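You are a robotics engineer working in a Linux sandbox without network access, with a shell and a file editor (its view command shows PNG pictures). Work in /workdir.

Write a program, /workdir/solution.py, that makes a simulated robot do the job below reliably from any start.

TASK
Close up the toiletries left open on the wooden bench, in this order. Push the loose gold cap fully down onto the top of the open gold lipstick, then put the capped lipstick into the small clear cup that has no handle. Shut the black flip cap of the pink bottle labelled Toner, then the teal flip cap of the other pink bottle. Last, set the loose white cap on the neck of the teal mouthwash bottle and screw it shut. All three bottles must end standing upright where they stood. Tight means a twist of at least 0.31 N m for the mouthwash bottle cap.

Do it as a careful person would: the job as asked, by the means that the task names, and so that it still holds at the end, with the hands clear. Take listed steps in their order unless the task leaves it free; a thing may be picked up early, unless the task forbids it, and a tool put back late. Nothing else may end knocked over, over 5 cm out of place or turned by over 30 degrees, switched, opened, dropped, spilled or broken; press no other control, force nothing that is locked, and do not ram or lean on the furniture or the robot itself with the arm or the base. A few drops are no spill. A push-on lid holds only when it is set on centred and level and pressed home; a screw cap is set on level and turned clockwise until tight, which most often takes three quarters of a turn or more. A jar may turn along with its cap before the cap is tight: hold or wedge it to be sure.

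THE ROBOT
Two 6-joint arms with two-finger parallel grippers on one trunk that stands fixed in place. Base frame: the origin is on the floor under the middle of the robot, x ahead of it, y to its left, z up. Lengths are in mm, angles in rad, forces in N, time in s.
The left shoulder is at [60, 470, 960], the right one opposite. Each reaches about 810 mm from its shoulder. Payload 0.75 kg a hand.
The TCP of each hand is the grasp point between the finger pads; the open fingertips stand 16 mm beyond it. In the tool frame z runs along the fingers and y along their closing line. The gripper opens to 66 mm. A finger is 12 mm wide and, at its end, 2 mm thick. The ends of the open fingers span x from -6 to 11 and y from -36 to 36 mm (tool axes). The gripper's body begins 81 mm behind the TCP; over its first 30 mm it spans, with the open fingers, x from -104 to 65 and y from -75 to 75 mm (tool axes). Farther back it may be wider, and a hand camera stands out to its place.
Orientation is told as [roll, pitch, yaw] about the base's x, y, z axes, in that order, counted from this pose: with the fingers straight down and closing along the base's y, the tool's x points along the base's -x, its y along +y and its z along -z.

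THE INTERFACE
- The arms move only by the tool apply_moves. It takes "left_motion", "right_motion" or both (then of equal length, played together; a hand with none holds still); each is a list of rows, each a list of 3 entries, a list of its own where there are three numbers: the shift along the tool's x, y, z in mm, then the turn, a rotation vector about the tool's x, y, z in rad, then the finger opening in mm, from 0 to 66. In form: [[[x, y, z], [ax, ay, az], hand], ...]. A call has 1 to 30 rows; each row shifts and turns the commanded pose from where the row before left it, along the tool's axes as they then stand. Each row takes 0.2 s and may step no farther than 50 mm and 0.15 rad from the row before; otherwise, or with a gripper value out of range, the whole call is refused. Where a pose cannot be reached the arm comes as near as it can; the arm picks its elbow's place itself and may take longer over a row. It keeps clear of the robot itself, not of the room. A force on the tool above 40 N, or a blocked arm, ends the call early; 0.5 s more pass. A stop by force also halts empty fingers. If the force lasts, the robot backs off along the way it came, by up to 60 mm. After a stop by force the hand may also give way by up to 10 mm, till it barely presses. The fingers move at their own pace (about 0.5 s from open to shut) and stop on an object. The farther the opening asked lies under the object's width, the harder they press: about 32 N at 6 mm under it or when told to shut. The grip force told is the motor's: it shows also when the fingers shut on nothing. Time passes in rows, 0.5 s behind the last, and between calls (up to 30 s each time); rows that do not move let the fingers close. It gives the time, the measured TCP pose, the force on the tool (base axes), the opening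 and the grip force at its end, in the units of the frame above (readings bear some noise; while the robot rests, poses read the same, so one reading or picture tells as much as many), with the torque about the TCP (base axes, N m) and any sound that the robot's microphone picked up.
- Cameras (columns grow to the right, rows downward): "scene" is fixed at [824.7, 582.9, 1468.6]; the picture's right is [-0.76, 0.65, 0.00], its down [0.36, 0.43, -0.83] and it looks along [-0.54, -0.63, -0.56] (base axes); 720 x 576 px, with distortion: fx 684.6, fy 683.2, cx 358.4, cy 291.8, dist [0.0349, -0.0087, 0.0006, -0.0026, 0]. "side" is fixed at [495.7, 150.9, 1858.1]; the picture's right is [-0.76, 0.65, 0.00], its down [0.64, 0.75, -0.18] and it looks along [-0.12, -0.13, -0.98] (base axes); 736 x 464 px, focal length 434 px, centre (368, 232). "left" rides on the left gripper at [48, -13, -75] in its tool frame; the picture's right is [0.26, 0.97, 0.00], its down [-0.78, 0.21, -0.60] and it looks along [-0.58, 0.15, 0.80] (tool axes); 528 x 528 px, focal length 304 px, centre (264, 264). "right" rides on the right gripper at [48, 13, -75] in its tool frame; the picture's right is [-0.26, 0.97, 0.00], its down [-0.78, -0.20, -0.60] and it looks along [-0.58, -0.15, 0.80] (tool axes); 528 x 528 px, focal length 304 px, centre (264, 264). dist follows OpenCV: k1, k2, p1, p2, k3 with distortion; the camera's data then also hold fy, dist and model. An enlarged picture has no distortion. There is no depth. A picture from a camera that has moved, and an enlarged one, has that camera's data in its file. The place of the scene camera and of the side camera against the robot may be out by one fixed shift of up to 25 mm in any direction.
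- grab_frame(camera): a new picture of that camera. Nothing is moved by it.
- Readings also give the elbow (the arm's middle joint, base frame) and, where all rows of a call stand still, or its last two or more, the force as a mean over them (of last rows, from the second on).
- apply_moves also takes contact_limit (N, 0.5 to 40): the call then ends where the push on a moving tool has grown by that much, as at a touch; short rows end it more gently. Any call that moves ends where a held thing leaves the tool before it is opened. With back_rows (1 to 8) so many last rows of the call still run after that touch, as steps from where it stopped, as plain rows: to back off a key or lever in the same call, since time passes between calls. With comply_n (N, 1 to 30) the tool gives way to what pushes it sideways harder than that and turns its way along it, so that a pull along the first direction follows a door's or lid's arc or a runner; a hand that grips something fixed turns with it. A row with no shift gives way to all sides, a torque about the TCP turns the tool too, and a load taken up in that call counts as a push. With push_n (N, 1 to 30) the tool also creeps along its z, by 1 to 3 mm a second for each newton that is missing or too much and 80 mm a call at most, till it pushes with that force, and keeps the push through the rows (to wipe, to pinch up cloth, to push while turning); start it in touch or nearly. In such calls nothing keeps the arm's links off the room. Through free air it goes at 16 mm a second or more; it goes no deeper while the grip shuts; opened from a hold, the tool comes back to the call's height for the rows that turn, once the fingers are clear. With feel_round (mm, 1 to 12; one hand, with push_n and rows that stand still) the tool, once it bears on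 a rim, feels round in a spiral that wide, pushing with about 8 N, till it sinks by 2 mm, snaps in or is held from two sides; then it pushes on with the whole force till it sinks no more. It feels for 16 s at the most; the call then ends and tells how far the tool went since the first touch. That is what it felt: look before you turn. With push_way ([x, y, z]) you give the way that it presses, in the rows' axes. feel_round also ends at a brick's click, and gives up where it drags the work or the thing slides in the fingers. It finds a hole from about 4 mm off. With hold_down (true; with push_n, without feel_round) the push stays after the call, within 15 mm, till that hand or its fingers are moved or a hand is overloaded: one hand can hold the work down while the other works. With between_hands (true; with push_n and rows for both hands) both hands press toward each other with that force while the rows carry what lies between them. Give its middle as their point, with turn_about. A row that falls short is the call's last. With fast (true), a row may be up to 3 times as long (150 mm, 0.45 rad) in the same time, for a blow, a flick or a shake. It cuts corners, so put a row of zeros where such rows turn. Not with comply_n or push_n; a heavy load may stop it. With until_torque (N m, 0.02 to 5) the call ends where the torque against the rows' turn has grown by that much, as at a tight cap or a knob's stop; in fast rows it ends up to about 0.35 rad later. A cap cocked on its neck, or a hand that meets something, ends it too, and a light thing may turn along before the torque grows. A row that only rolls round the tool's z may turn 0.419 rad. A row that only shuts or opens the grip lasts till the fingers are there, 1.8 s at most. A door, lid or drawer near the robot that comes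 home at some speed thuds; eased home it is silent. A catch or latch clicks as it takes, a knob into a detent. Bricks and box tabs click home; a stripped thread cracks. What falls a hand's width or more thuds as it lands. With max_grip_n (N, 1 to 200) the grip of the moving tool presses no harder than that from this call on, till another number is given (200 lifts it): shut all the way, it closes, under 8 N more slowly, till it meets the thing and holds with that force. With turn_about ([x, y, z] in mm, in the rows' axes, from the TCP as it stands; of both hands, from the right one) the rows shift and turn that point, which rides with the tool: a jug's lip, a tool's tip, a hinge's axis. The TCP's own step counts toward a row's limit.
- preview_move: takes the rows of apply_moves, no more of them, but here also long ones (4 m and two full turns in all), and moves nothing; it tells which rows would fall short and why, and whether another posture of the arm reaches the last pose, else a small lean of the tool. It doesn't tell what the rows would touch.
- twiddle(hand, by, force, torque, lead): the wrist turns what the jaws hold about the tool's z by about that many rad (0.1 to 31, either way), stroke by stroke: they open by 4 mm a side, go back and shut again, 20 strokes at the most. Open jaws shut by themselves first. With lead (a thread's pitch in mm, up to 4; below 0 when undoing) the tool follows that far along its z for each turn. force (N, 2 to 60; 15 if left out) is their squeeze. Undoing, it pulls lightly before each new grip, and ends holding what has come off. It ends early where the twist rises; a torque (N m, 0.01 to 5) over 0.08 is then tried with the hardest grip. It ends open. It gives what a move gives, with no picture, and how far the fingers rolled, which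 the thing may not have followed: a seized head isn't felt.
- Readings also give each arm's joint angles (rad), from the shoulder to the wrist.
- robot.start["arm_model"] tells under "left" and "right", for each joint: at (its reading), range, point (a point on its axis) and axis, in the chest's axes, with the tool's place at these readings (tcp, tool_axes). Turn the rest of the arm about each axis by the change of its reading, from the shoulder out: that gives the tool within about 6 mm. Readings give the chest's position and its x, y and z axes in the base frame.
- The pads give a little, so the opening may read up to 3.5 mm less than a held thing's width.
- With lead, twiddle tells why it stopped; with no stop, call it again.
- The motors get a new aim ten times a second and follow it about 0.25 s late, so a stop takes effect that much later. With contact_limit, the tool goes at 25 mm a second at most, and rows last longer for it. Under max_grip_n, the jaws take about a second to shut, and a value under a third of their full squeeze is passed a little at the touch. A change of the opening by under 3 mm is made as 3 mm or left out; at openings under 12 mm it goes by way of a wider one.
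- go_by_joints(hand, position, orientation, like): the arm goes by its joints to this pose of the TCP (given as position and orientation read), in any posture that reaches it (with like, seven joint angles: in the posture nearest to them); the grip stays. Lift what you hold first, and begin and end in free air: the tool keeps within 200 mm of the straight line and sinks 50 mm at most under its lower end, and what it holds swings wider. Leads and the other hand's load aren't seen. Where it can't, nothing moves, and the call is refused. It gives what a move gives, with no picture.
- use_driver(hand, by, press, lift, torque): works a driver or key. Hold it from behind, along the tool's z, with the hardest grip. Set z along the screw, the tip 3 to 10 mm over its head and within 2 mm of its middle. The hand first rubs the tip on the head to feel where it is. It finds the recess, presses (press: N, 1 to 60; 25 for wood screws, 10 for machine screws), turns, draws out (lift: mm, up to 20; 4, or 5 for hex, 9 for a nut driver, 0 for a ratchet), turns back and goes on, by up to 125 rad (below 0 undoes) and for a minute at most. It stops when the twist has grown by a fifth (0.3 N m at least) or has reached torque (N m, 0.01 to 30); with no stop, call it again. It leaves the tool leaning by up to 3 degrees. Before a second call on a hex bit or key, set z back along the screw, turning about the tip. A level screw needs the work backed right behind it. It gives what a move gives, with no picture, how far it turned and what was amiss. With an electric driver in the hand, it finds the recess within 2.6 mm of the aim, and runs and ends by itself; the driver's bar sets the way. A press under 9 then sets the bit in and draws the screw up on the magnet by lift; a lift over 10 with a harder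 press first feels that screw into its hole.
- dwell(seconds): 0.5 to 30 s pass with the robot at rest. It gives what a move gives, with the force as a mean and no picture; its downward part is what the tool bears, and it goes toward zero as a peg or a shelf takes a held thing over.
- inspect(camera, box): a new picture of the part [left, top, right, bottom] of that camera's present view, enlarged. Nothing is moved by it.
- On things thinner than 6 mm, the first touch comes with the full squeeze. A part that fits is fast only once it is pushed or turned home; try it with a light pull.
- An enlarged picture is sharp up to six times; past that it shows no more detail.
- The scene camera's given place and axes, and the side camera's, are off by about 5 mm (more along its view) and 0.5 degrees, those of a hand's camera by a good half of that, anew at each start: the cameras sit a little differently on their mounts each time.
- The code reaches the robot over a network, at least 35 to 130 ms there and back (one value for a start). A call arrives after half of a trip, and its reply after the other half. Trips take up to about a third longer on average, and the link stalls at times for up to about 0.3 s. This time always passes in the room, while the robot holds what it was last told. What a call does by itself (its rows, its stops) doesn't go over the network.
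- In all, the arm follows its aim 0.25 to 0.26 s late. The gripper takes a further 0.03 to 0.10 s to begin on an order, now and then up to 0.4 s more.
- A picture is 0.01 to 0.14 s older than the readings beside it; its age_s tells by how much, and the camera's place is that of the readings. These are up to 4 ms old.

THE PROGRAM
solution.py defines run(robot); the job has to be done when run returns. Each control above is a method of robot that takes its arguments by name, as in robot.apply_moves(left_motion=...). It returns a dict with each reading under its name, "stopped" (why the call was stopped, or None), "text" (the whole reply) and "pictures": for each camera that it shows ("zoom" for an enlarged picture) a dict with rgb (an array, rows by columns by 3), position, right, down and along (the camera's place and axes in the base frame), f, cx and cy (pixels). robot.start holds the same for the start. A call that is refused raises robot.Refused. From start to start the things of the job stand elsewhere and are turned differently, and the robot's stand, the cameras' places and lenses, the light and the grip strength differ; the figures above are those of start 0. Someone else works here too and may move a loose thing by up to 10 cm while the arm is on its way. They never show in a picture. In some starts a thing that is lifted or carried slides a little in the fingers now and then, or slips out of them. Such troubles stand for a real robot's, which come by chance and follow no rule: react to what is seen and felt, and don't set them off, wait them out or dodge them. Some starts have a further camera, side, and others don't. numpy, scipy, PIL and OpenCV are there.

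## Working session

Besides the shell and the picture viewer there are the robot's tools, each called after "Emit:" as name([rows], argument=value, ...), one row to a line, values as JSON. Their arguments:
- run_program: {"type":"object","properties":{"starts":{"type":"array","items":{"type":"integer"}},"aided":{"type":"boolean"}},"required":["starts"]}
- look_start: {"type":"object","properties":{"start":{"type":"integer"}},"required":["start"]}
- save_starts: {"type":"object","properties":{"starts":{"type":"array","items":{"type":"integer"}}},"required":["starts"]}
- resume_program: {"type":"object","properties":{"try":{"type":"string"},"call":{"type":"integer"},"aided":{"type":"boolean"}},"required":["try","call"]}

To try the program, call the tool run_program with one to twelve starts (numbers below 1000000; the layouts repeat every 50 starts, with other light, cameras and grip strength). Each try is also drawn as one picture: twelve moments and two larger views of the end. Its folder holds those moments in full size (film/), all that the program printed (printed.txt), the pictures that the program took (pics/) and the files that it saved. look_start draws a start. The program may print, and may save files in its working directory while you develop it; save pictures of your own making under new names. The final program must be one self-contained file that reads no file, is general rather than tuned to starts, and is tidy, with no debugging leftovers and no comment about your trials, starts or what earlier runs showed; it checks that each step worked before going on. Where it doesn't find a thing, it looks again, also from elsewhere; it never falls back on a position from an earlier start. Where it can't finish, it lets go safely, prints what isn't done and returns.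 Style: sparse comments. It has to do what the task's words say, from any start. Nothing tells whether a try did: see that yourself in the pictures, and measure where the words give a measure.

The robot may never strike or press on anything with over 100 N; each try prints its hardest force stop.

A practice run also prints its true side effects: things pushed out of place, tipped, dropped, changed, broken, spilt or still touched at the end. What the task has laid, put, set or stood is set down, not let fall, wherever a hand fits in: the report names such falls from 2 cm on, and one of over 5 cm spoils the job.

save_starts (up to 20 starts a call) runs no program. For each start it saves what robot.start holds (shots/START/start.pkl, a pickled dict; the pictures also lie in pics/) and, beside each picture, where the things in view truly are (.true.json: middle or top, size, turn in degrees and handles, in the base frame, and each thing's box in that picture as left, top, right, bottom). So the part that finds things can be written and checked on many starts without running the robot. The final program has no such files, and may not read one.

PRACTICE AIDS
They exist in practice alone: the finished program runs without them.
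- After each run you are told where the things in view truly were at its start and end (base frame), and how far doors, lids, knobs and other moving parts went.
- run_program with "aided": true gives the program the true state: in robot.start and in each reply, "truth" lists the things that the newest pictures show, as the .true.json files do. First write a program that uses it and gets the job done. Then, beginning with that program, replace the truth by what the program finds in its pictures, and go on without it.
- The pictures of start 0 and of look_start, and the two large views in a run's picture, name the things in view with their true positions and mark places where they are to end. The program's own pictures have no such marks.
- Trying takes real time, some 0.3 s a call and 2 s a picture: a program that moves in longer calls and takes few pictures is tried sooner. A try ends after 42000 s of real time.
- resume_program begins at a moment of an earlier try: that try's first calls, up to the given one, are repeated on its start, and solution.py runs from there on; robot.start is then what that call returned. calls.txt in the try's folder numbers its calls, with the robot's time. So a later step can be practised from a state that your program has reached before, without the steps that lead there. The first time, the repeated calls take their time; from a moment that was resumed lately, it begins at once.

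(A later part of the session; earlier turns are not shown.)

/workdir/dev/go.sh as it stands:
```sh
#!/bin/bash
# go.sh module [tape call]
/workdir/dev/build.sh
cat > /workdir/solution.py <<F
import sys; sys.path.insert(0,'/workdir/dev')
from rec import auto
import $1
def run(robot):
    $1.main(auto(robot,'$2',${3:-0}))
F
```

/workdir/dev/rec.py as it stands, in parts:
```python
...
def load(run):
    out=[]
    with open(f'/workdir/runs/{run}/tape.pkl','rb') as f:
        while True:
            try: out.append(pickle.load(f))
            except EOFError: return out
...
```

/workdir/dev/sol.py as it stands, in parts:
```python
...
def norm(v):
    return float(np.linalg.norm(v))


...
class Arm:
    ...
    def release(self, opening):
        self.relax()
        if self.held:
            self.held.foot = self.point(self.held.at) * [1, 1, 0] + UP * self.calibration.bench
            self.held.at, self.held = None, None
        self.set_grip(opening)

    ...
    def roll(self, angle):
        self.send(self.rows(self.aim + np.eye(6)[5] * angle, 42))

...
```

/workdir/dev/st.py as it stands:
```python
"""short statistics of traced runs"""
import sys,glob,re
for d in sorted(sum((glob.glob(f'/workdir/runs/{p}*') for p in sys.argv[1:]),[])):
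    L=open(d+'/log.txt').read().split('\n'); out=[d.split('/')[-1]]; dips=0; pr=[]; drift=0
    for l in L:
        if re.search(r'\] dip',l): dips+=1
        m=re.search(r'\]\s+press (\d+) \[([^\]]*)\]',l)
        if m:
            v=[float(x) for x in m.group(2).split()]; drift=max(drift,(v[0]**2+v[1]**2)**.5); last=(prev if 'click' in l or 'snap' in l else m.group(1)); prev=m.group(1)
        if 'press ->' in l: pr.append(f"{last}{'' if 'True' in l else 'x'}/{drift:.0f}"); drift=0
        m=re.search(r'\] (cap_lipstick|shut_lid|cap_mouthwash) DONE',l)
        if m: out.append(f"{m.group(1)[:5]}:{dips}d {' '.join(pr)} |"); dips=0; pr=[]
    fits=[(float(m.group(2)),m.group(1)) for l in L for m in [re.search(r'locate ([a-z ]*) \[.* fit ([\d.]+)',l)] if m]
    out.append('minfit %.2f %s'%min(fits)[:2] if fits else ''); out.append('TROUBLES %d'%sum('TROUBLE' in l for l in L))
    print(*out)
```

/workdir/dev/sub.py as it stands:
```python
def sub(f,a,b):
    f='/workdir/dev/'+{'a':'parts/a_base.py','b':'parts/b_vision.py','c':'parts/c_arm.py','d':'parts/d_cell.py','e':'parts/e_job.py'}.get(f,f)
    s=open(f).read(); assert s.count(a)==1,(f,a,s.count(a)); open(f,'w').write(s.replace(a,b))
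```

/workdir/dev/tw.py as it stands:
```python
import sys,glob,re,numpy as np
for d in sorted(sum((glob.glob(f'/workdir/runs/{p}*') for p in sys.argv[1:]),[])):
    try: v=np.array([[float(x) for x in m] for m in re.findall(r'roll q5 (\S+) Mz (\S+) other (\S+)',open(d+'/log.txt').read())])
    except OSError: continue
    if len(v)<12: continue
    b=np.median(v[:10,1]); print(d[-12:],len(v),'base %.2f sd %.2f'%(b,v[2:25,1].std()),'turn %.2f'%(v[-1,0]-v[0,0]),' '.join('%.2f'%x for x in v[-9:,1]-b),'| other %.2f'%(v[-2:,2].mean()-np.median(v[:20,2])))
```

Emit:
run_program(starts=[450061,731016,52917,864318,9019,277720,640321,118822])

```text
start 450061: the program ran to its end; ended at 616 s after 345 calls; force stops 0; side effects: none; picture: runs/039_start450061/film.png
truly, at the start (base frame, mm): lipstick middle [361.0, 4.0, 884.0], turned -48.0 degrees; rinsing cup middle [390.0, 279.0, 898.0], turned 91.0 degrees; toner bottle lid middle [563.0, -20.0, 1009.0], turned to 100.0 degrees (shut 0.0, open 150.0); cleanser bottle lid middle [496.0, -250.0, 1016.0], turned to 100.0 degrees (shut 0.0, open 150.0); mouthwash bottle middle [440.0, 4.0, 934.0], turned -75.0 degrees; mouthwash bottle cap middle [380.0, -240.0, 858.0], turned 90.0 degrees; lipstick cap middle [420.0, 170.0, 873.0], turned 90.0 degrees; cleanser bottle middle [520.0, -250.0, 924.0], turned 90.0 degrees; toner bottle middle [540.0, -20.0, 921.0], turned -90.0 degrees; bath thermometer power button middle [585.0, 122.0, 865.0], slid to -0.0 (shut 0.0, open 2.0); nail buffer middle [610.0, -160.0, 861.0], turned 82.0 degrees; bath thermometer middle [585.0, 40.0, 857.0], turned -90.0 degrees; blusher brush middle [600.0, -390.0, 863.0], turned 95.0 degrees
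truly, at the end (base frame, mm): lipstick middle [398.0, 276.0, 889.0], turned -45.0 degrees; rinsing cup middle [390.0, 279.0, 898.0], turned 90.0 degrees; toner bottle lid middle [539.0, -20.0, 995.0], turned to -0.0 degrees (shut 0.0, open 150.0); cleanser bottle lid middle [520.0, -250.0, 1002.0], turned to -0.0 degrees (shut 0.0, open 150.0); mouthwash bottle middle [436.0, 1.0, 934.0], turned -77.0 degrees; lipstick cap middle [398.0, 276.0, 906.0], turned 88.0 degrees; cleanser bottle middle [520.0, -250.0, 925.0], turned 90.0 degrees; blusher brush middle [600.0, -390.0, 863.0], turned 95.0 degrees; bangle middle [620.0, 460.0, 853.0], turned 90.0 degrees; bangle middle [620.0, 385.0, 853.0], turned 90.0 degrees; rechargeable battery middle [600.0, -627.0, 857.0], turned 90.0 degrees
truly, parts that move: toner bottle lid turns from 0 (shut) to 150 (open) degrees: 100 at the start, -0 to 100 on the way, -0 at the end; cleanser bottle lid turns from 0 (shut) to 150 (open) degrees: 100 at the start, -0 to 100 on the way, -0 at the end; bath thermometer power button slides from 0 (shut) to 2 (open) mm: -0 at the start, -0 to -0 on the way, -0 at the end; wax heater dial turns from 0 (shut) to 140 (open) degrees: 0 at the start, 0 to 0 on the way, 0 at the end; label printer print button slides from 0 (shut) to 2 (open) mm: -0 at the start, -0 to -0 on the way, -0 at the end; steriliser box start button slides from 0 (shut) to 2 (open) mm: -0 at the start, -0 to -0 on the way, -0 at the end; brush washer power button slides from 0 (shut) to 2 (open) mm: -0 at the start, -0 to -0 on the way, -0 at the end; steriliser box lid turns from 0 (shut) to 105 (open) degrees: -0 at the start, -0 to -0 on the way, -0 at the end
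All done.

start 731016: the program ran to its end; ended at 571 s after 341 calls; force stops 0; side effects: none; picture: runs/039_start731016/film.png
truly, at the start (base frame, mm): lipstick middle [544.0, 165.0, 884.0], turned 27.0 degrees; rinsing cup middle [514.0, 401.0, 898.0], turned 124.0 degrees; toner bottle lid middle [613.0, 30.0, 1009.0], turned to 100.0 degrees (shut 0.0, open 150.0); cleanser bottle lid middle [546.0, -200.0, 1016.0], turned to 100.0 degrees (shut 0.0, open 150.0); mouthwash bottle middle [440.0, -97.0, 934.0], turned 91.0 degrees; mouthwash bottle cap middle [430.0, -190.0, 858.0], turned 90.0 degrees; lipstick cap middle [470.0, 220.0, 873.0], turned 90.0 degrees; cleanser bottle middle [570.0, -200.0, 924.0], turned 90.0 degrees; toner bottle middle [590.0, 30.0, 921.0], turned -90.0 degrees
truly, at the end (base frame, mm): lipstick middle [522.0, 400.0, 889.0], turned 51.0 degrees; rinsing cup middle [514.0, 401.0, 898.0], turned 124.0 degrees; toner bottle lid middle [589.0, 30.0, 995.0], turned to -0.0 degrees (shut 0.0, open 150.0); cleanser bottle lid middle [570.0, -200.0, 1002.0], turned to -0.0 degrees (shut 0.0, open 150.0); mouthwash bottle middle [433.0, -100.0, 934.0], turned 90.0 degrees; lipstick cap middle [522.0, 400.0, 906.0], turned 116.0 degrees; mouthwash bottle cap middle [433.0, -100.0, 1014.0], turned -164.0 degrees; cleanser bottle middle [569.0, -200.0, 925.0], turned 90.0 degrees
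truly, parts that move: toner bottle lid turns from 0 (shut) to 150 (open) degrees: 100 at the start, -0 to 100 on the way, -0 at the end; cleanser bottle lid turns from 0 (shut) to 150 (open) degrees: 100 at the start, -0 to 100 on the way, -0 at the end; bath thermometer power button slides from 0 (shut) to 2 (open) mm: -0 at the start, -0 to -0 on the way, -0 at the end; wax heater dial turns from 0 (shut) to 140 (open) degrees: 0 at the start, 0 to 0 on the way, 0 at the end; steriliser box start button slides from 0 (shut) to 2 (open) mm: -0 at the start, -0 to -0 on the way, -0 at the end; brush washer power button slides from 0 (shut) to 2 (open) mm: -0 at the start, -0 to -0 on the way, -0 at the end; label printer print button slides from 0 (shut) to 2 (open) mm: -0 at the start, -0 to -0 on the way, -0 at the end; ultrasonic cleaner start button slides from 0 (shut) to 2 (open) mm: -0 at the start, -0 to -0 on the way, -0 at the end
All done.

start 52917: the program ran to its end; ended at 586 s after 328 calls; force stops 0; side effects: none; picture: runs/039_start52917/film.png
truly, at the start (base frame, mm): lipstick middle [371.0, 24.0, 884.0], turned -59.0 degrees; rinsing cup middle [488.0, 116.0, 898.0], turned 18.0 degrees; toner bottle lid middle [563.0, -20.0, 1009.0], turned to 100.0 degrees (shut 0.0, open 150.0); cleanser bottle lid middle [496.0, -250.0, 1016.0], turned to 100.0 degrees (shut 0.0, open 150.0); mouthwash bottle middle [398.0, -75.0, 934.0], turned -157.0 degrees; mouthwash bottle cap middle [380.0, -240.0, 858.0], turned 90.0 degrees; lipstick cap middle [420.0, 170.0, 873.0], turned 90.0 degrees; cleanser bottle middle [520.0, -250.0, 924.0], turned 90.0 degrees; toner bottle middle [540.0, -20.0, 921.0], turned -90.0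 degrees; bath thermometer power button middle [585.0, 122.0, 865.0], slid to -0.0 (shut 0.0, open 2.0); bath thermometer middle [585.0, 40.0, 857.0], turned -90.0 degrees; nail buffer middle [610.0, -160.0, 861.0], turned 82.0 degrees; blusher brush middle [600.0, -390.0, 863.0], turned 95.0 degrees
truly, at the end (base frame, mm): lipstick middle [496.0, 109.0, 889.0], turned -42.0 degrees; rinsing cup middle [488.0, 116.0, 898.0], turned 18.0 degrees; toner bottle lid middle [539.0, -20.0, 995.0], turned to -0.0 degrees (shut 0.0, open 150.0); cleanser bottle lid middle [520.0, -250.0, 1002.0], turned to -0.0 degrees (shut 0.0, open 150.0); mouthwash bottle middle [393.0, -79.0, 934.0], turned -161.0 degrees; cleanser bottle middle [520.0, -250.0, 925.0], turned 90.0 degrees; mouthwash bottle cap middle [393.0, -79.0, 1014.0], turned -157.0 degrees; blusher brush middle [600.0, -390.0, 863.0], turned 95.0 degrees; rechargeable battery middle [600.0, -627.0, 857.0], turned 90.0 degrees
truly, parts that move: toner bottle lid turns from 0 (shut) to 150 (open) degrees: 100 at the start, -0 to 100 on the way, -0 at the end; cleanser bottle lid turns from 0 (shut) to 150 (open) degrees: 100 at the start, -0 to 100 on the way, -0 at the end; bath thermometer power button slides from 0 (shut) to 2 (open) mm: -0 at the start, -0 to -0 on the way, -0 at the end; wax heater dial turns from 0 (shut) to 140 (open) degrees: 0 at the start, 0 to 0 on the way, 0 at the end; label printer print button slides from 0 (shut) to 2 (open) mm: -0 at the start, -0 to -0 on the way, -0 at the end; steriliser box start button slides from 0 (shut) to 2 (open) mm: -0 at the start, -0 to -0 on the way, -0 at the end; brush washer power button slides from 0 (shut) to 2 (open) mm: -0 at the start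, -0 to -0 on the way, -0 at the end; steriliser box lid turns from 0 (shut) to 105 (open) degrees: -0 at the start, -0 to -0 on the way, -0 at the end
All done.

start 864318: the program ran to its end; ended at 549 s after 325 calls; force stops 0; side effects: none; picture: runs/039_start864318/film.png
truly, at the start (base frame, mm): lipstick middle [354.0, 211.0, 884.0], turned 42.0 degrees; rinsing cup middle [407.0, 395.0, 898.0], turned -2.0 degrees; toner bottle lid middle [563.0, 30.0, 1009.0], turned to 100.0 degrees (shut 0.0, open 150.0); cleanser bottle lid middle [496.0, -200.0, 1016.0], turned to 100.0 degrees (shut 0.0, open 150.0); mouthwash bottle middle [422.0, -118.0, 934.0], turned -121.0 degrees; mouthwash bottle cap middle [380.0, -190.0, 858.0], turned 90.0 degrees; lipstick cap middle [420.0, 220.0, 873.0], turned 90.0 degrees; cleanser bottle middle [520.0, -200.0, 924.0], turned 90.0 degrees; toner bottle middle [540.0, 30.0, 921.0], turned -90.0 degrees; bath thermometer power button middle [585.0, 172.0, 865.0], slid to -0.0 (shut 0.0, open 2.0); bath thermometer middle [585.0, 90.0, 857.0], turned -90.0 degrees
truly, at the end (base frame, mm): lipstick middle [408.0, 395.0, 889.0], turned 72.0 degrees; rinsing cup middle [407.0, 395.0, 898.0], turned -3.0 degrees; toner bottle lid middle [539.0, 30.0, 995.0], turned to -0.0 degrees (shut 0.0, open 150.0); cleanser bottle lid middle [521.0, -200.0, 1002.0], turned to -0.0 degrees (shut 0.0, open 150.0); mouthwash bottle middle [419.0, -120.0, 934.0], turned -120.0 degrees; lipstick cap middle [408.0, 395.0, 906.0], turned 113.0 degrees; mouthwash bottle cap middle [419.0, -120.0, 1014.0], turned -166.0 degrees; cleanser bottle middle [520.0, -200.0, 925.0], turned 90.0 degrees; rechargeable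 battery middle [600.0, -577.0, 857.0], turned 90.0 degrees; bangle middle [620.0, 435.0, 853.0], turned 90.0 degrees; rechargeable battery middle [600.0, -603.0, 857.0], turned 90.0 degrees; blusher brush middle [600.0, -340.0, 863.0], turned 95.0 degrees; rechargeable battery middle [600.0, -629.0, 857.0], turned 90.0 degrees
truly, parts that move: toner bottle lid turns from 0 (shut) to 150 (open) degrees: 100 at the start, -0 to 100 on the way, -0 at the end; cleanser bottle lid turns from 0 (shut) to 150 (open) degrees: 100 at the start, -0 to 100 on the way, -0 at the end; bath thermometer power button slides from 0 (shut) to 2 (open) mm: -0 at the start, -0 to -0 on the way, -0 at the end; wax heater dial turns from 0 (shut) to 140 (open) degrees: 0 at the start, 0 to 0 on the way, 0 at the end; label printer print button slides from 0 (shut) to 2 (open) mm: -0 at the start, -0 to -0 on the way, -0 at the end; steriliser box start button slides from 0 (shut) to 2 (open) mm: -0 at the start, -0 to -0 on the way, -0 at the end; brush washer power button slides from 0 (shut) to 2 (open) mm: -0 at the start, -0 to -0 on the way, -0 at the end; ultrasonic cleaner start button slides from 0 (shut) to 2 (open) mm: -0 at the start, -0 to -0 on the way, -0 at the end
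All done.

start 9019: the program ran to its end; ended at 544 s after 316 calls; force stops 0; side effects: none; picture: runs/039_start9019/film.png
truly, at the start (base frame, mm): lipstick middle [513.0, 208.0, 884.0], turned -97.0 degrees; rinsing cup middle [493.0, 336.0, 898.0], turned 179.0 degrees; toner bottle lid middle [613.0, 30.0, 1009.0], turned to 100.0 degrees (shut 0.0, open 150.0); cleanser bottle lid middle [546.0, -200.0, 1016.0], turned to 100.0 degrees (shut 0.0, open 150.0); mouthwash bottle middle [383.0, -45.0, 934.0], turned -46.0 degrees; mouthwash bottle cap middle [430.0, -190.0, 858.0], turned 90.0 degrees; lipstick cap middle [470.0, 220.0, 873.0], turned 90.0 degrees; cleanser bottle middle [570.0, -200.0, 924.0], turned 90.0 degrees; toner bottle middle [590.0, 30.0, 921.0], turned -90.0 degrees
truly, at the end (base frame, mm): lipstick middle [495.0, 336.0, 889.0], turned -85.0 degrees; rinsing cup middle [493.0, 336.0, 898.0], turned 179.0 degrees; toner bottle lid middle [589.0, 30.0, 995.0], turned to -0.0 degrees (shut 0.0, open 150.0); cleanser bottle lid middle [571.0, -200.0, 1002.0], turned to -0.0 degrees (shut 0.0, open 150.0); mouthwash bottle middle [383.0, -48.0, 934.0], turned -46.0 degrees; lipstick cap middle [495.0, 336.0, 906.0], turned 105.0 degrees; cleanser bottle middle [570.0, -200.0, 925.0], turned 90.0 degrees
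truly, parts that move: toner bottle lid turns from 0 (shut) to 150 (open) degrees: 100 at the start, -0 to 100 on the way, -0 at the end; cleanser bottle lid turns from 0 (shut) to 150 (open) degrees: 100 at the start, -0 to 100 on the way, -0 at the end; bath thermometer power button slides from 0 (shut) to 2 (open) mm: -0 at the start, -0 to -0 on the way, -0 at the end; wax heater dial turns from 0 (shut) to 140 (open) degrees: 0 at the start, 0 to 0 on the way, 0 at the end; label printer print button slides from 0 (shut) to 2 (open) mm: -0 at the start, -0 to -0 on the way, -0 at the end; steriliser box start button slides from 0 (shut) to 2 (open) mm: -0 at the start, -0 to -0 on the way, -0 at the end; brush washer power button slides from 0 (shut) to 2 (open) mm: -0 at the start, -0 to -0 on the way, -0 at the end; ultrasonic cleaner start button slides from 0 (shut) to 2 (open) mm: -0 at the start, -0 to -0 on the way, -0 at the end
All done.

start 277720: the program ran to its end; ended at 536 s after 311 calls; force stops 0; side effects: none; picture: runs/039_start277720/film.png
truly, at the start (base frame, mm): lipstick middle [539.0, 97.0, 884.0], turned -122.0 degrees; rinsing cup middle [483.0, 370.0, 898.0], turned -85.0 degrees; toner bottle lid middle [563.0, -20.0, 1009.0], turned to 100.0 degrees (shut 0.0, open 150.0); cleanser bottle lid middle [496.0, -250.0, 1016.0], turned to 100.0 degrees (shut 0.0, open 150.0); mouthwash bottle middle [471.0, -142.0, 934.0], turned 144.0 degrees; mouthwash bottle cap middle [380.0, -240.0, 858.0], turned 90.0 degrees; cleanser bottle middle [520.0, -250.0, 924.0], turned 90.0 degrees; toner bottle middle [540.0, -20.0, 921.0], turned -90.0 degrees; nail buffer middle [610.0, -160.0, 861.0], turned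 82.0 degrees; blusher brush middle [600.0, -390.0, 863.0], turned 95.0 degrees
truly, at the end (base frame, mm): lipstick middle [496.0, 366.0, 889.0], turned -97.0 degrees; rinsing cup middle [483.0, 370.0, 898.0], turned -85.0 degrees; toner bottle lid middle [539.0, -20.0, 995.0], turned to -0.0 degrees (shut 0.0, open 150.0); cleanser bottle lid middle [521.0, -250.0, 1002.0], turned to 0.0 degrees (shut 0.0, open 150.0); mouthwash bottle middle [468.0, -143.0, 934.0], turned 148.0 degrees; lipstick cap middle [496.0, 366.0, 906.0], turned 116.0 degrees; cleanser bottle middle [520.0, -250.0, 925.0], turned 90.0 degrees; mouthwash bottle cap middle [468.0, -143.0, 1014.0], turned -164.0 degrees; blusher brush middle [600.0, -390.0, 863.0], turned 95.0 degrees; bangle middle [620.0, 460.0, 853.0], turned 90.0 degrees; rechargeable battery middle [600.0, -627.0, 857.0], turned 90.0 degrees; bangle middle [620.0, 385.0, 853.0], turned 90.0 degrees
truly, parts that move: toner bottle lid turns from 0 (shut) to 150 (open) degrees: 100 at the start, -0 to 100 on the way, -0 at the end; cleanser bottle lid turns from 0 (shut) to 150 (open) degrees: 100 at the start, 0 to 100 on the way, 0 at the end; bath thermometer power button slides from 0 (shut) to 2 (open) mm: -0 at the start, -0 to -0 on the way, -0 at the end; wax heater dial turns from 0 (shut) to 140 (open) degrees: 0 at the start, 0 to 0 on the way, 0 at the end; label printer print button slides from 0 (shut) to 2 (open) mm: -0 at the start, -0 to -0 on the way, -0 at the end; steriliser box start button slides from 0 (shut) to 2 (open) mm: -0 at the start, -0 to -0 on the way, -0 at the end; brush washer power button slides from 0 (shut) to 2 (open) mm: -0 at the start, -0 to -0 on the way, -0 at the end; steriliser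 box lid turns from 0 (shut) to 105 (open) degrees: -0 at the start, -0 to -0 on the way, -0 at the end
All done.

start 640321: the program ran to its end; ended at 589 s after 332 calls; force stops 0; side effects: none; picture: runs/039_start640321/film.png
truly, at the start (base frame, mm): lipstick middle [357.0, 127.0, 884.0], turned -9.0 degrees; rinsing cup middle [505.0, 215.0, 898.0], turned 43.0 degrees; toner bottle lid middle [563.0, 80.0, 1009.0], turned to 100.0 degrees (shut 0.0, open 150.0); cleanser bottle lid middle [496.0, -150.0, 1016.0], turned to 100.0 degrees (shut 0.0, open 150.0); mouthwash bottle middle [444.0, -55.0, 934.0], turned -56.0 degrees; mouthwash bottle cap middle [380.0, -140.0, 858.0], turned 90.0 degrees; cleanser bottle middle [520.0, -150.0, 924.0], turned 90.0 degrees; lipstick cap middle [420.0, 270.0, 873.0], turned 90.0 degrees; toner bottle middle [540.0, 80.0, 921.0], turned -90.0 degrees; nail buffer middle [610.0, -60.0, 861.0], turned 82.0 degrees
truly, at the end (base frame, mm): lipstick middle [509.0, 212.0, 889.0], turned 6.0 degrees; rinsing cup middle [505.0, 215.0, 898.0], turned 43.0 degrees; toner bottle lid middle [539.0, 80.0, 995.0], turned to -0.0 degrees (shut 0.0, open 150.0); cleanser bottle lid middle [521.0, -150.0, 1002.0], turned to 0.0 degrees (shut 0.0, open 150.0); mouthwash bottle middle [444.0, -55.0, 934.0], turned -55.0 degrees; lipstick cap middle [509.0, 212.0, 906.0], turned 89.0 degrees; rechargeable battery middle [600.0, -527.0, 857.0], turned 90.0 degrees; rechargeable battery middle [600.0, -553.0, 857.0], turned 90.0 degrees; rechargeable battery middle [600.0, -579.0, 857.0], turned 90.0 degrees; bangle middle [620.0, 485.0, 853.0], turned 90.0 degrees; rechargeable battery middle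 [600.0, -605.0, 857.0], turned 90.0 degrees; bangle middle [620.0, 560.0, 853.0], turned 90.0 degrees; cleanser bottle middle [520.0, -150.0, 925.0], turned 90.0 degrees
truly, parts that move: toner bottle lid turns from 0 (shut) to 150 (open) degrees: 100 at the start, -0 to 100 on the way, -0 at the end; cleanser bottle lid turns from 0 (shut) to 150 (open) degrees: 100 at the start, 0 to 100 on the way, 0 at the end; bath thermometer power button slides from 0 (shut) to 2 (open) mm: -0 at the start, -0 to -0 on the way, -0 at the end; wax heater dial turns from 0 (shut) to 140 (open) degrees: 0 at the start, 0 to 0 on the way, 0 at the end; label printer print button slides from 0 (shut) to 2 (open) mm: -0 at the start, -0 to -0 on the way, -0 at the end; brush washer power button slides from 0 (shut) to 2 (open) mm: -0 at the start, -0 to -0 on the way, -0 at the end; steriliser box start button slides from 0 (shut) to 2 (open) mm: -0 at the start, -0 to -0 on the way, -0 at the end; battery tester test button slides from 0 (shut) to 2 (open) mm: -0 at the start, -0 to -0 on the way, -0 at the end
All done.

start 118822: the program ran to its end; ended at 521 s after 307 calls; force stops 0; side effects: none; picture: runs/039_start118822/film.png
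truly, at the start (base frame, mm): lipstick middle [477.0, 83.0, 884.0], turned 143.0 degrees; rinsing cup middle [524.0, 284.0, 898.0], turned -4.0 degrees; toner bottle lid middle [563.0, -70.0, 1009.0], turned to 100.0 degrees (shut 0.0, open 150.0); cleanser bottle lid middle [496.0, -300.0, 1016.0], turned to 100.0 degrees (shut 0.0, open 150.0); mouthwash bottle middle [345.0, -173.0, 934.0], turned -104.0 degrees; lipstick cap middle [420.0, 120.0, 873.0], turned 90.0 degrees; mouthwash bottle cap middle [380.0, -290.0, 858.0], turned 90.0 degrees; cleanser bottle middle [520.0, -300.0, 924.0], turned 90.0 degrees; toner bottle middle [540.0, -70.0, 921.0], turned -90.0 degrees; bath thermometer power button middle [585.0, 72.0, 865.0], slid to -0.0 (shut 0.0, open 2.0); bath thermometer middle [585.0, -10.0, 857.0], turned -90.0 degrees; wax pot middle [640.0, 205.0, 890.0], turned -180.0 degrees
truly, at the end (base frame, mm): lipstick middle [530.0, 282.0, 889.0], turned 164.0 degrees; rinsing cup middle [524.0, 284.0, 898.0], turned -4.0 degrees; toner bottle lid middle [539.0, -70.0, 995.0], turned to -0.0 degrees (shut 0.0, open 150.0); cleanser bottle lid middle [521.0, -300.0, 1002.0], turned to -0.0 degrees (shut 0.0, open 150.0); mouthwash bottle middle [341.0, -173.0, 934.0], turned -109.0 degrees; mouthwash bottle cap middle [341.0, -173.0, 1014.0], turned -177.0 degrees; cleanser bottle middle [520.0, -300.0, 925.0], turned 90.0 degrees; lipstick cap middle [530.0, 282.0, 906.0], turned 113.0 degrees; blusher brush middle [600.0, -440.0, 863.0], turned 95.0 degrees; bangle middle [620.0, 410.0, 853.0], turned 90.0 degrees; press-on nail stand middle [630.0, 550.0, 861.0], turned -90.0 degrees; bangle middle [620.0, 335.0, 853.0], turned 90.0 degrees
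truly, parts that move: toner bottle lid turns from 0 (shut) to 150 (open) degrees: 100 at the start, -0 to 100 on the way, -0 at the end; cleanser bottle lid turns from 0 (shut) to 150 (open) degrees: 100 at the start, -0 to 100 on the way, -0 at the end; bath thermometer power button slides from 0 (shut) to 2 (open) mm: -0 at the start, -0 to -0 on the way, -0 at the end; wax heater dial turns from 0 (shut) to 140 (open) degrees: 0 at the start, 0 to 0 on the way, 0 at the end; label printer print button slides from 0 (shut) to 2 (open) mm: -0 at the start, -0 to -0 on the way, -0 at the end; ultrasonic cleaner start button slides from 0 (shut) to 2 (open) mm: -0 at the start, -0 to -0 on the way, -0 at the end; steriliser box start button slides from 0 (shut) to 2 (open) mm: -0 at the start, -0 to -0 on the way, -0 at the end; steriliser box lid turns from 0 (shut) to 105 (open) degrees: -0 at the start, -0 to -0 on the way, -0 at the end
All done.
```

```bash
cd /workdir/dev; python3 st.py 039 | cut -c1-200; python3 tw.py 039; cat ../runs/039*/printed.txt
```

```text
039_start118822 cap_l:1d 5/2 | shut_:1d 7/3 | shut_:1d 11/1 | cap_m:1d 4x/0 | minfit 0.49 mouthwash bottle TROUBLES 0
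039_start277720 cap_l:1d 3/1 | shut_:1d 11/3 | shut_:1d 5/2 | cap_m:1d 4x/0 | minfit 0.44 mouthwash bottle TROUBLES 0
039_start450061 cap_l:1d 5/0 | shut_:1d 3/1 | shut_:1d 17/2 | cap_m:2d 4x/0 | minfit 0.48 mouthwash bottle TROUBLES 0
039_start52917 cap_l:1d 5/1 | shut_:1d 5/2 | shut_:1d 11/2 | cap_m:2d 4x/0 | minfit 0.59 mouthwash bottle TROUBLES 0
039_start640321 cap_l:1d 7/2 | shut_:1d 5/3 | shut_:1d 5/1 | cap_m:1d 4x/0 | minfit 0.55 mouthwash bottle TROUBLES 0
039_start731016 cap_l:1d 9/1 | shut_:1d 9/3 | shut_:1d 20/3 | cap_m:1d 4x/0 | minfit 0.55 mouthwash bottle TROUBLES 0
039_start864318 cap_l:1d 5/1 | shut_:1d 7/3 | shut_:1d 17/2 | cap_m:1d 4x/0 | minfit 0.55 mouthwash bottle TROUBLES 0
039_start9019 cap_l:1d 13/1 | shut_:1d 3/1 | shut_:1d 13/2 | cap_m:1d 4x/1 | minfit 0.56 mouthwash bottle TROUBLES 0
_start118822 37 base 0.04 sd 0.03 turn 4.48 0.03 0.04 0.20 0.24 0.34 0.36 0.38 0.39 0.41 | other -0.33
_start277720 35 base 0.09 sd 0.02 turn 4.37 -0.06 -0.04 -0.05 -0.03 0.11 0.25 0.25 0.32 0.41 | other -0.22
_start450061 38 base 0.07 sd 0.02 turn 4.53 0.05 0.17 0.22 0.33 0.36 0.39 0.33 0.39 0.43 | other -0.34
9_start52917 36 base 0.05 sd 0.03 turn 4.42 0.01 0.03 -0.03 0.12 0.24 0.23 0.33 0.40 0.41 | other -0.36
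_start640321 35 base 0.05 sd 0.02 turn 4.38 -0.01 0.06 0.00 0.02 0.20 0.25 0.33 0.35 0.46 | other -0.23
_start731016 36 base 0.07 sd 0.02 turn 4.42 0.03 0.02 0.01 0.17 0.19 0.33 0.34 0.38 0.50 | other -0.35
_start864318 36 base 0.08 sd 0.02 turn 4.42 -0.07 -0.02 0.00 0.11 0.19 0.26 0.30 0.39 0.41 | other -0.40
39_start9019 34 base 0.04 sd 0.02 turn 4.33 0.03 -0.01 -0.01 -0.03 -0.01 0.18 0.29 0.28 0.41 | other -0.26
All done.
All done.
All done.
All done.
All done.
All done.
All done.
All done.
```

```bash
cd /workdir/dev; cat > mv.py <<'E'
import sys,glob,pickle,numpy as np,collections
def lite(run):
    with open(run+'/tape.pkl','rb') as f:
        while True:
            try: yield pickle.load(f)
            except Exception: return
for d in sorted(sum((glob.glob(f'/workdir/runs/{p}*') for p in sys.argv[1:]),[])):
    seen=collections.defaultdict(list); g={'left':0,'right':0}; most=collections.Counter(); stops=[]
    for n,(nm,kw,r) in enumerate(lite(d)):
        for s in g:
            if s+'_grip_force' in r and r[s+'_opening']>15: g[s]=max(g[s],r[s+'_grip_force'])
        if r.get('stopped'): stops.append(r['stopped'])
        for t in r.get('truth',[]) or []:
            c=np.array(t['centre'])
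            if all(np.linalg.norm(c-o)>8 for _,o in seen[t['name']]): seen[t['name']].append((n,c))
    odd={k:len(v) for k,v in seen.items() if len(v)>1 and not any(w in k for w in('lipstick','mouthwash',' lid','bangle','rechargeable','nail stand'))}
    print(d[-14:],g,odd,stops)
E
python3 mv.py 033 036 039
```

```text
ns/033_start26 {'left': 31.0, 'right': 30.4} {} []
ns/033_start31 {'left': 33.8, 'right': 33.5} {} []
ns/033_start33 {'left': 33.6, 'right': 33.6} {} []
ns/033_start35 {'left': 31.2, 'right': 31.6} {} []
ns/033_start36 {'left': 33.5, 'right': 33.6} {} []
ns/033_start37 {'left': 26.7, 'right': 26.4} {} []
ns/033_start38 {'left': 33.5, 'right': 33.8} {} []
ns/033_start39 {'left': 33.5, 'right': 33.7} {} []
036_start12309 {'left': 33.9, 'right': 33.9} {} []
036_start20265 {'left': 33.6, 'right': 33.6} {} []
36_start333312 {'left': 33.6, 'right': 33.6} {} []
36_start450011 {'left': 33.8, 'right': 33.9} {} []
/036_start5563 {'left': 33.7, 'right': 33.6} {} []
036_start77710 {'left': 33.7, 'right': 33.9} {} []
/036_start8007 {'left': 33.6, 'right': 33.8} {} []
036_start91208 {'left': 33.7, 'right': 34.0} {} []
39_start118822 {'left': 33.4, 'right': 33.7} {} []
39_start277720 {'left': 33.8, 'right': 33.6} {} []
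39_start450061 {'left': 33.8, 'right': 33.5} {} []
039_start52917 {'left': 32.6, 'right': 32.7} {} []
39_start640321 {'left': 33.5, 'right': 33.6} {} []
39_start731016 {'left': 28.5, 'right': 28.8} {} []
39_start864318 {'left': 33.7, 'right': 33.6} {} []
/039_start9019 {'left': 33.5, 'right': 33.5} {} []
```

```bash
cd /workdir/dev; python3 - <<'E'
from sub import sub
sub('e','''                excess = twists[-1] - min(np.median(twists[:10]), 0.1) if twists else 0
                if excess > TWIST:
                    arm.release(45)
                    return
                arm.roll(0.14 if excess < 0.1 else 0.05)
                twists.append(arm.moment[2])
''','''                arm.roll(0.14 if excess[-1] < 0.1 else 0.05)
                twists.append(arm.moment[2])
                excess = np.array(twists) - min(np.median(twists[:10]), 0.1)
                if excess[-1] > FIRM_TWIST or np.sum(excess > TWIST) > 7:
                    return arm.release(45)
''')
sub('e','''        twists = []
''','''        twists, excess = [], [0]
''')
sub('e','TWIST = 0.4\n','''# The cap is tight once it has resisted the lesser twist for a while, or the firm one at all.
TWIST, FIRM_TWIST = 0.35, 0.5
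''')
E
./go.sh tr
```

```text
(no output)
```

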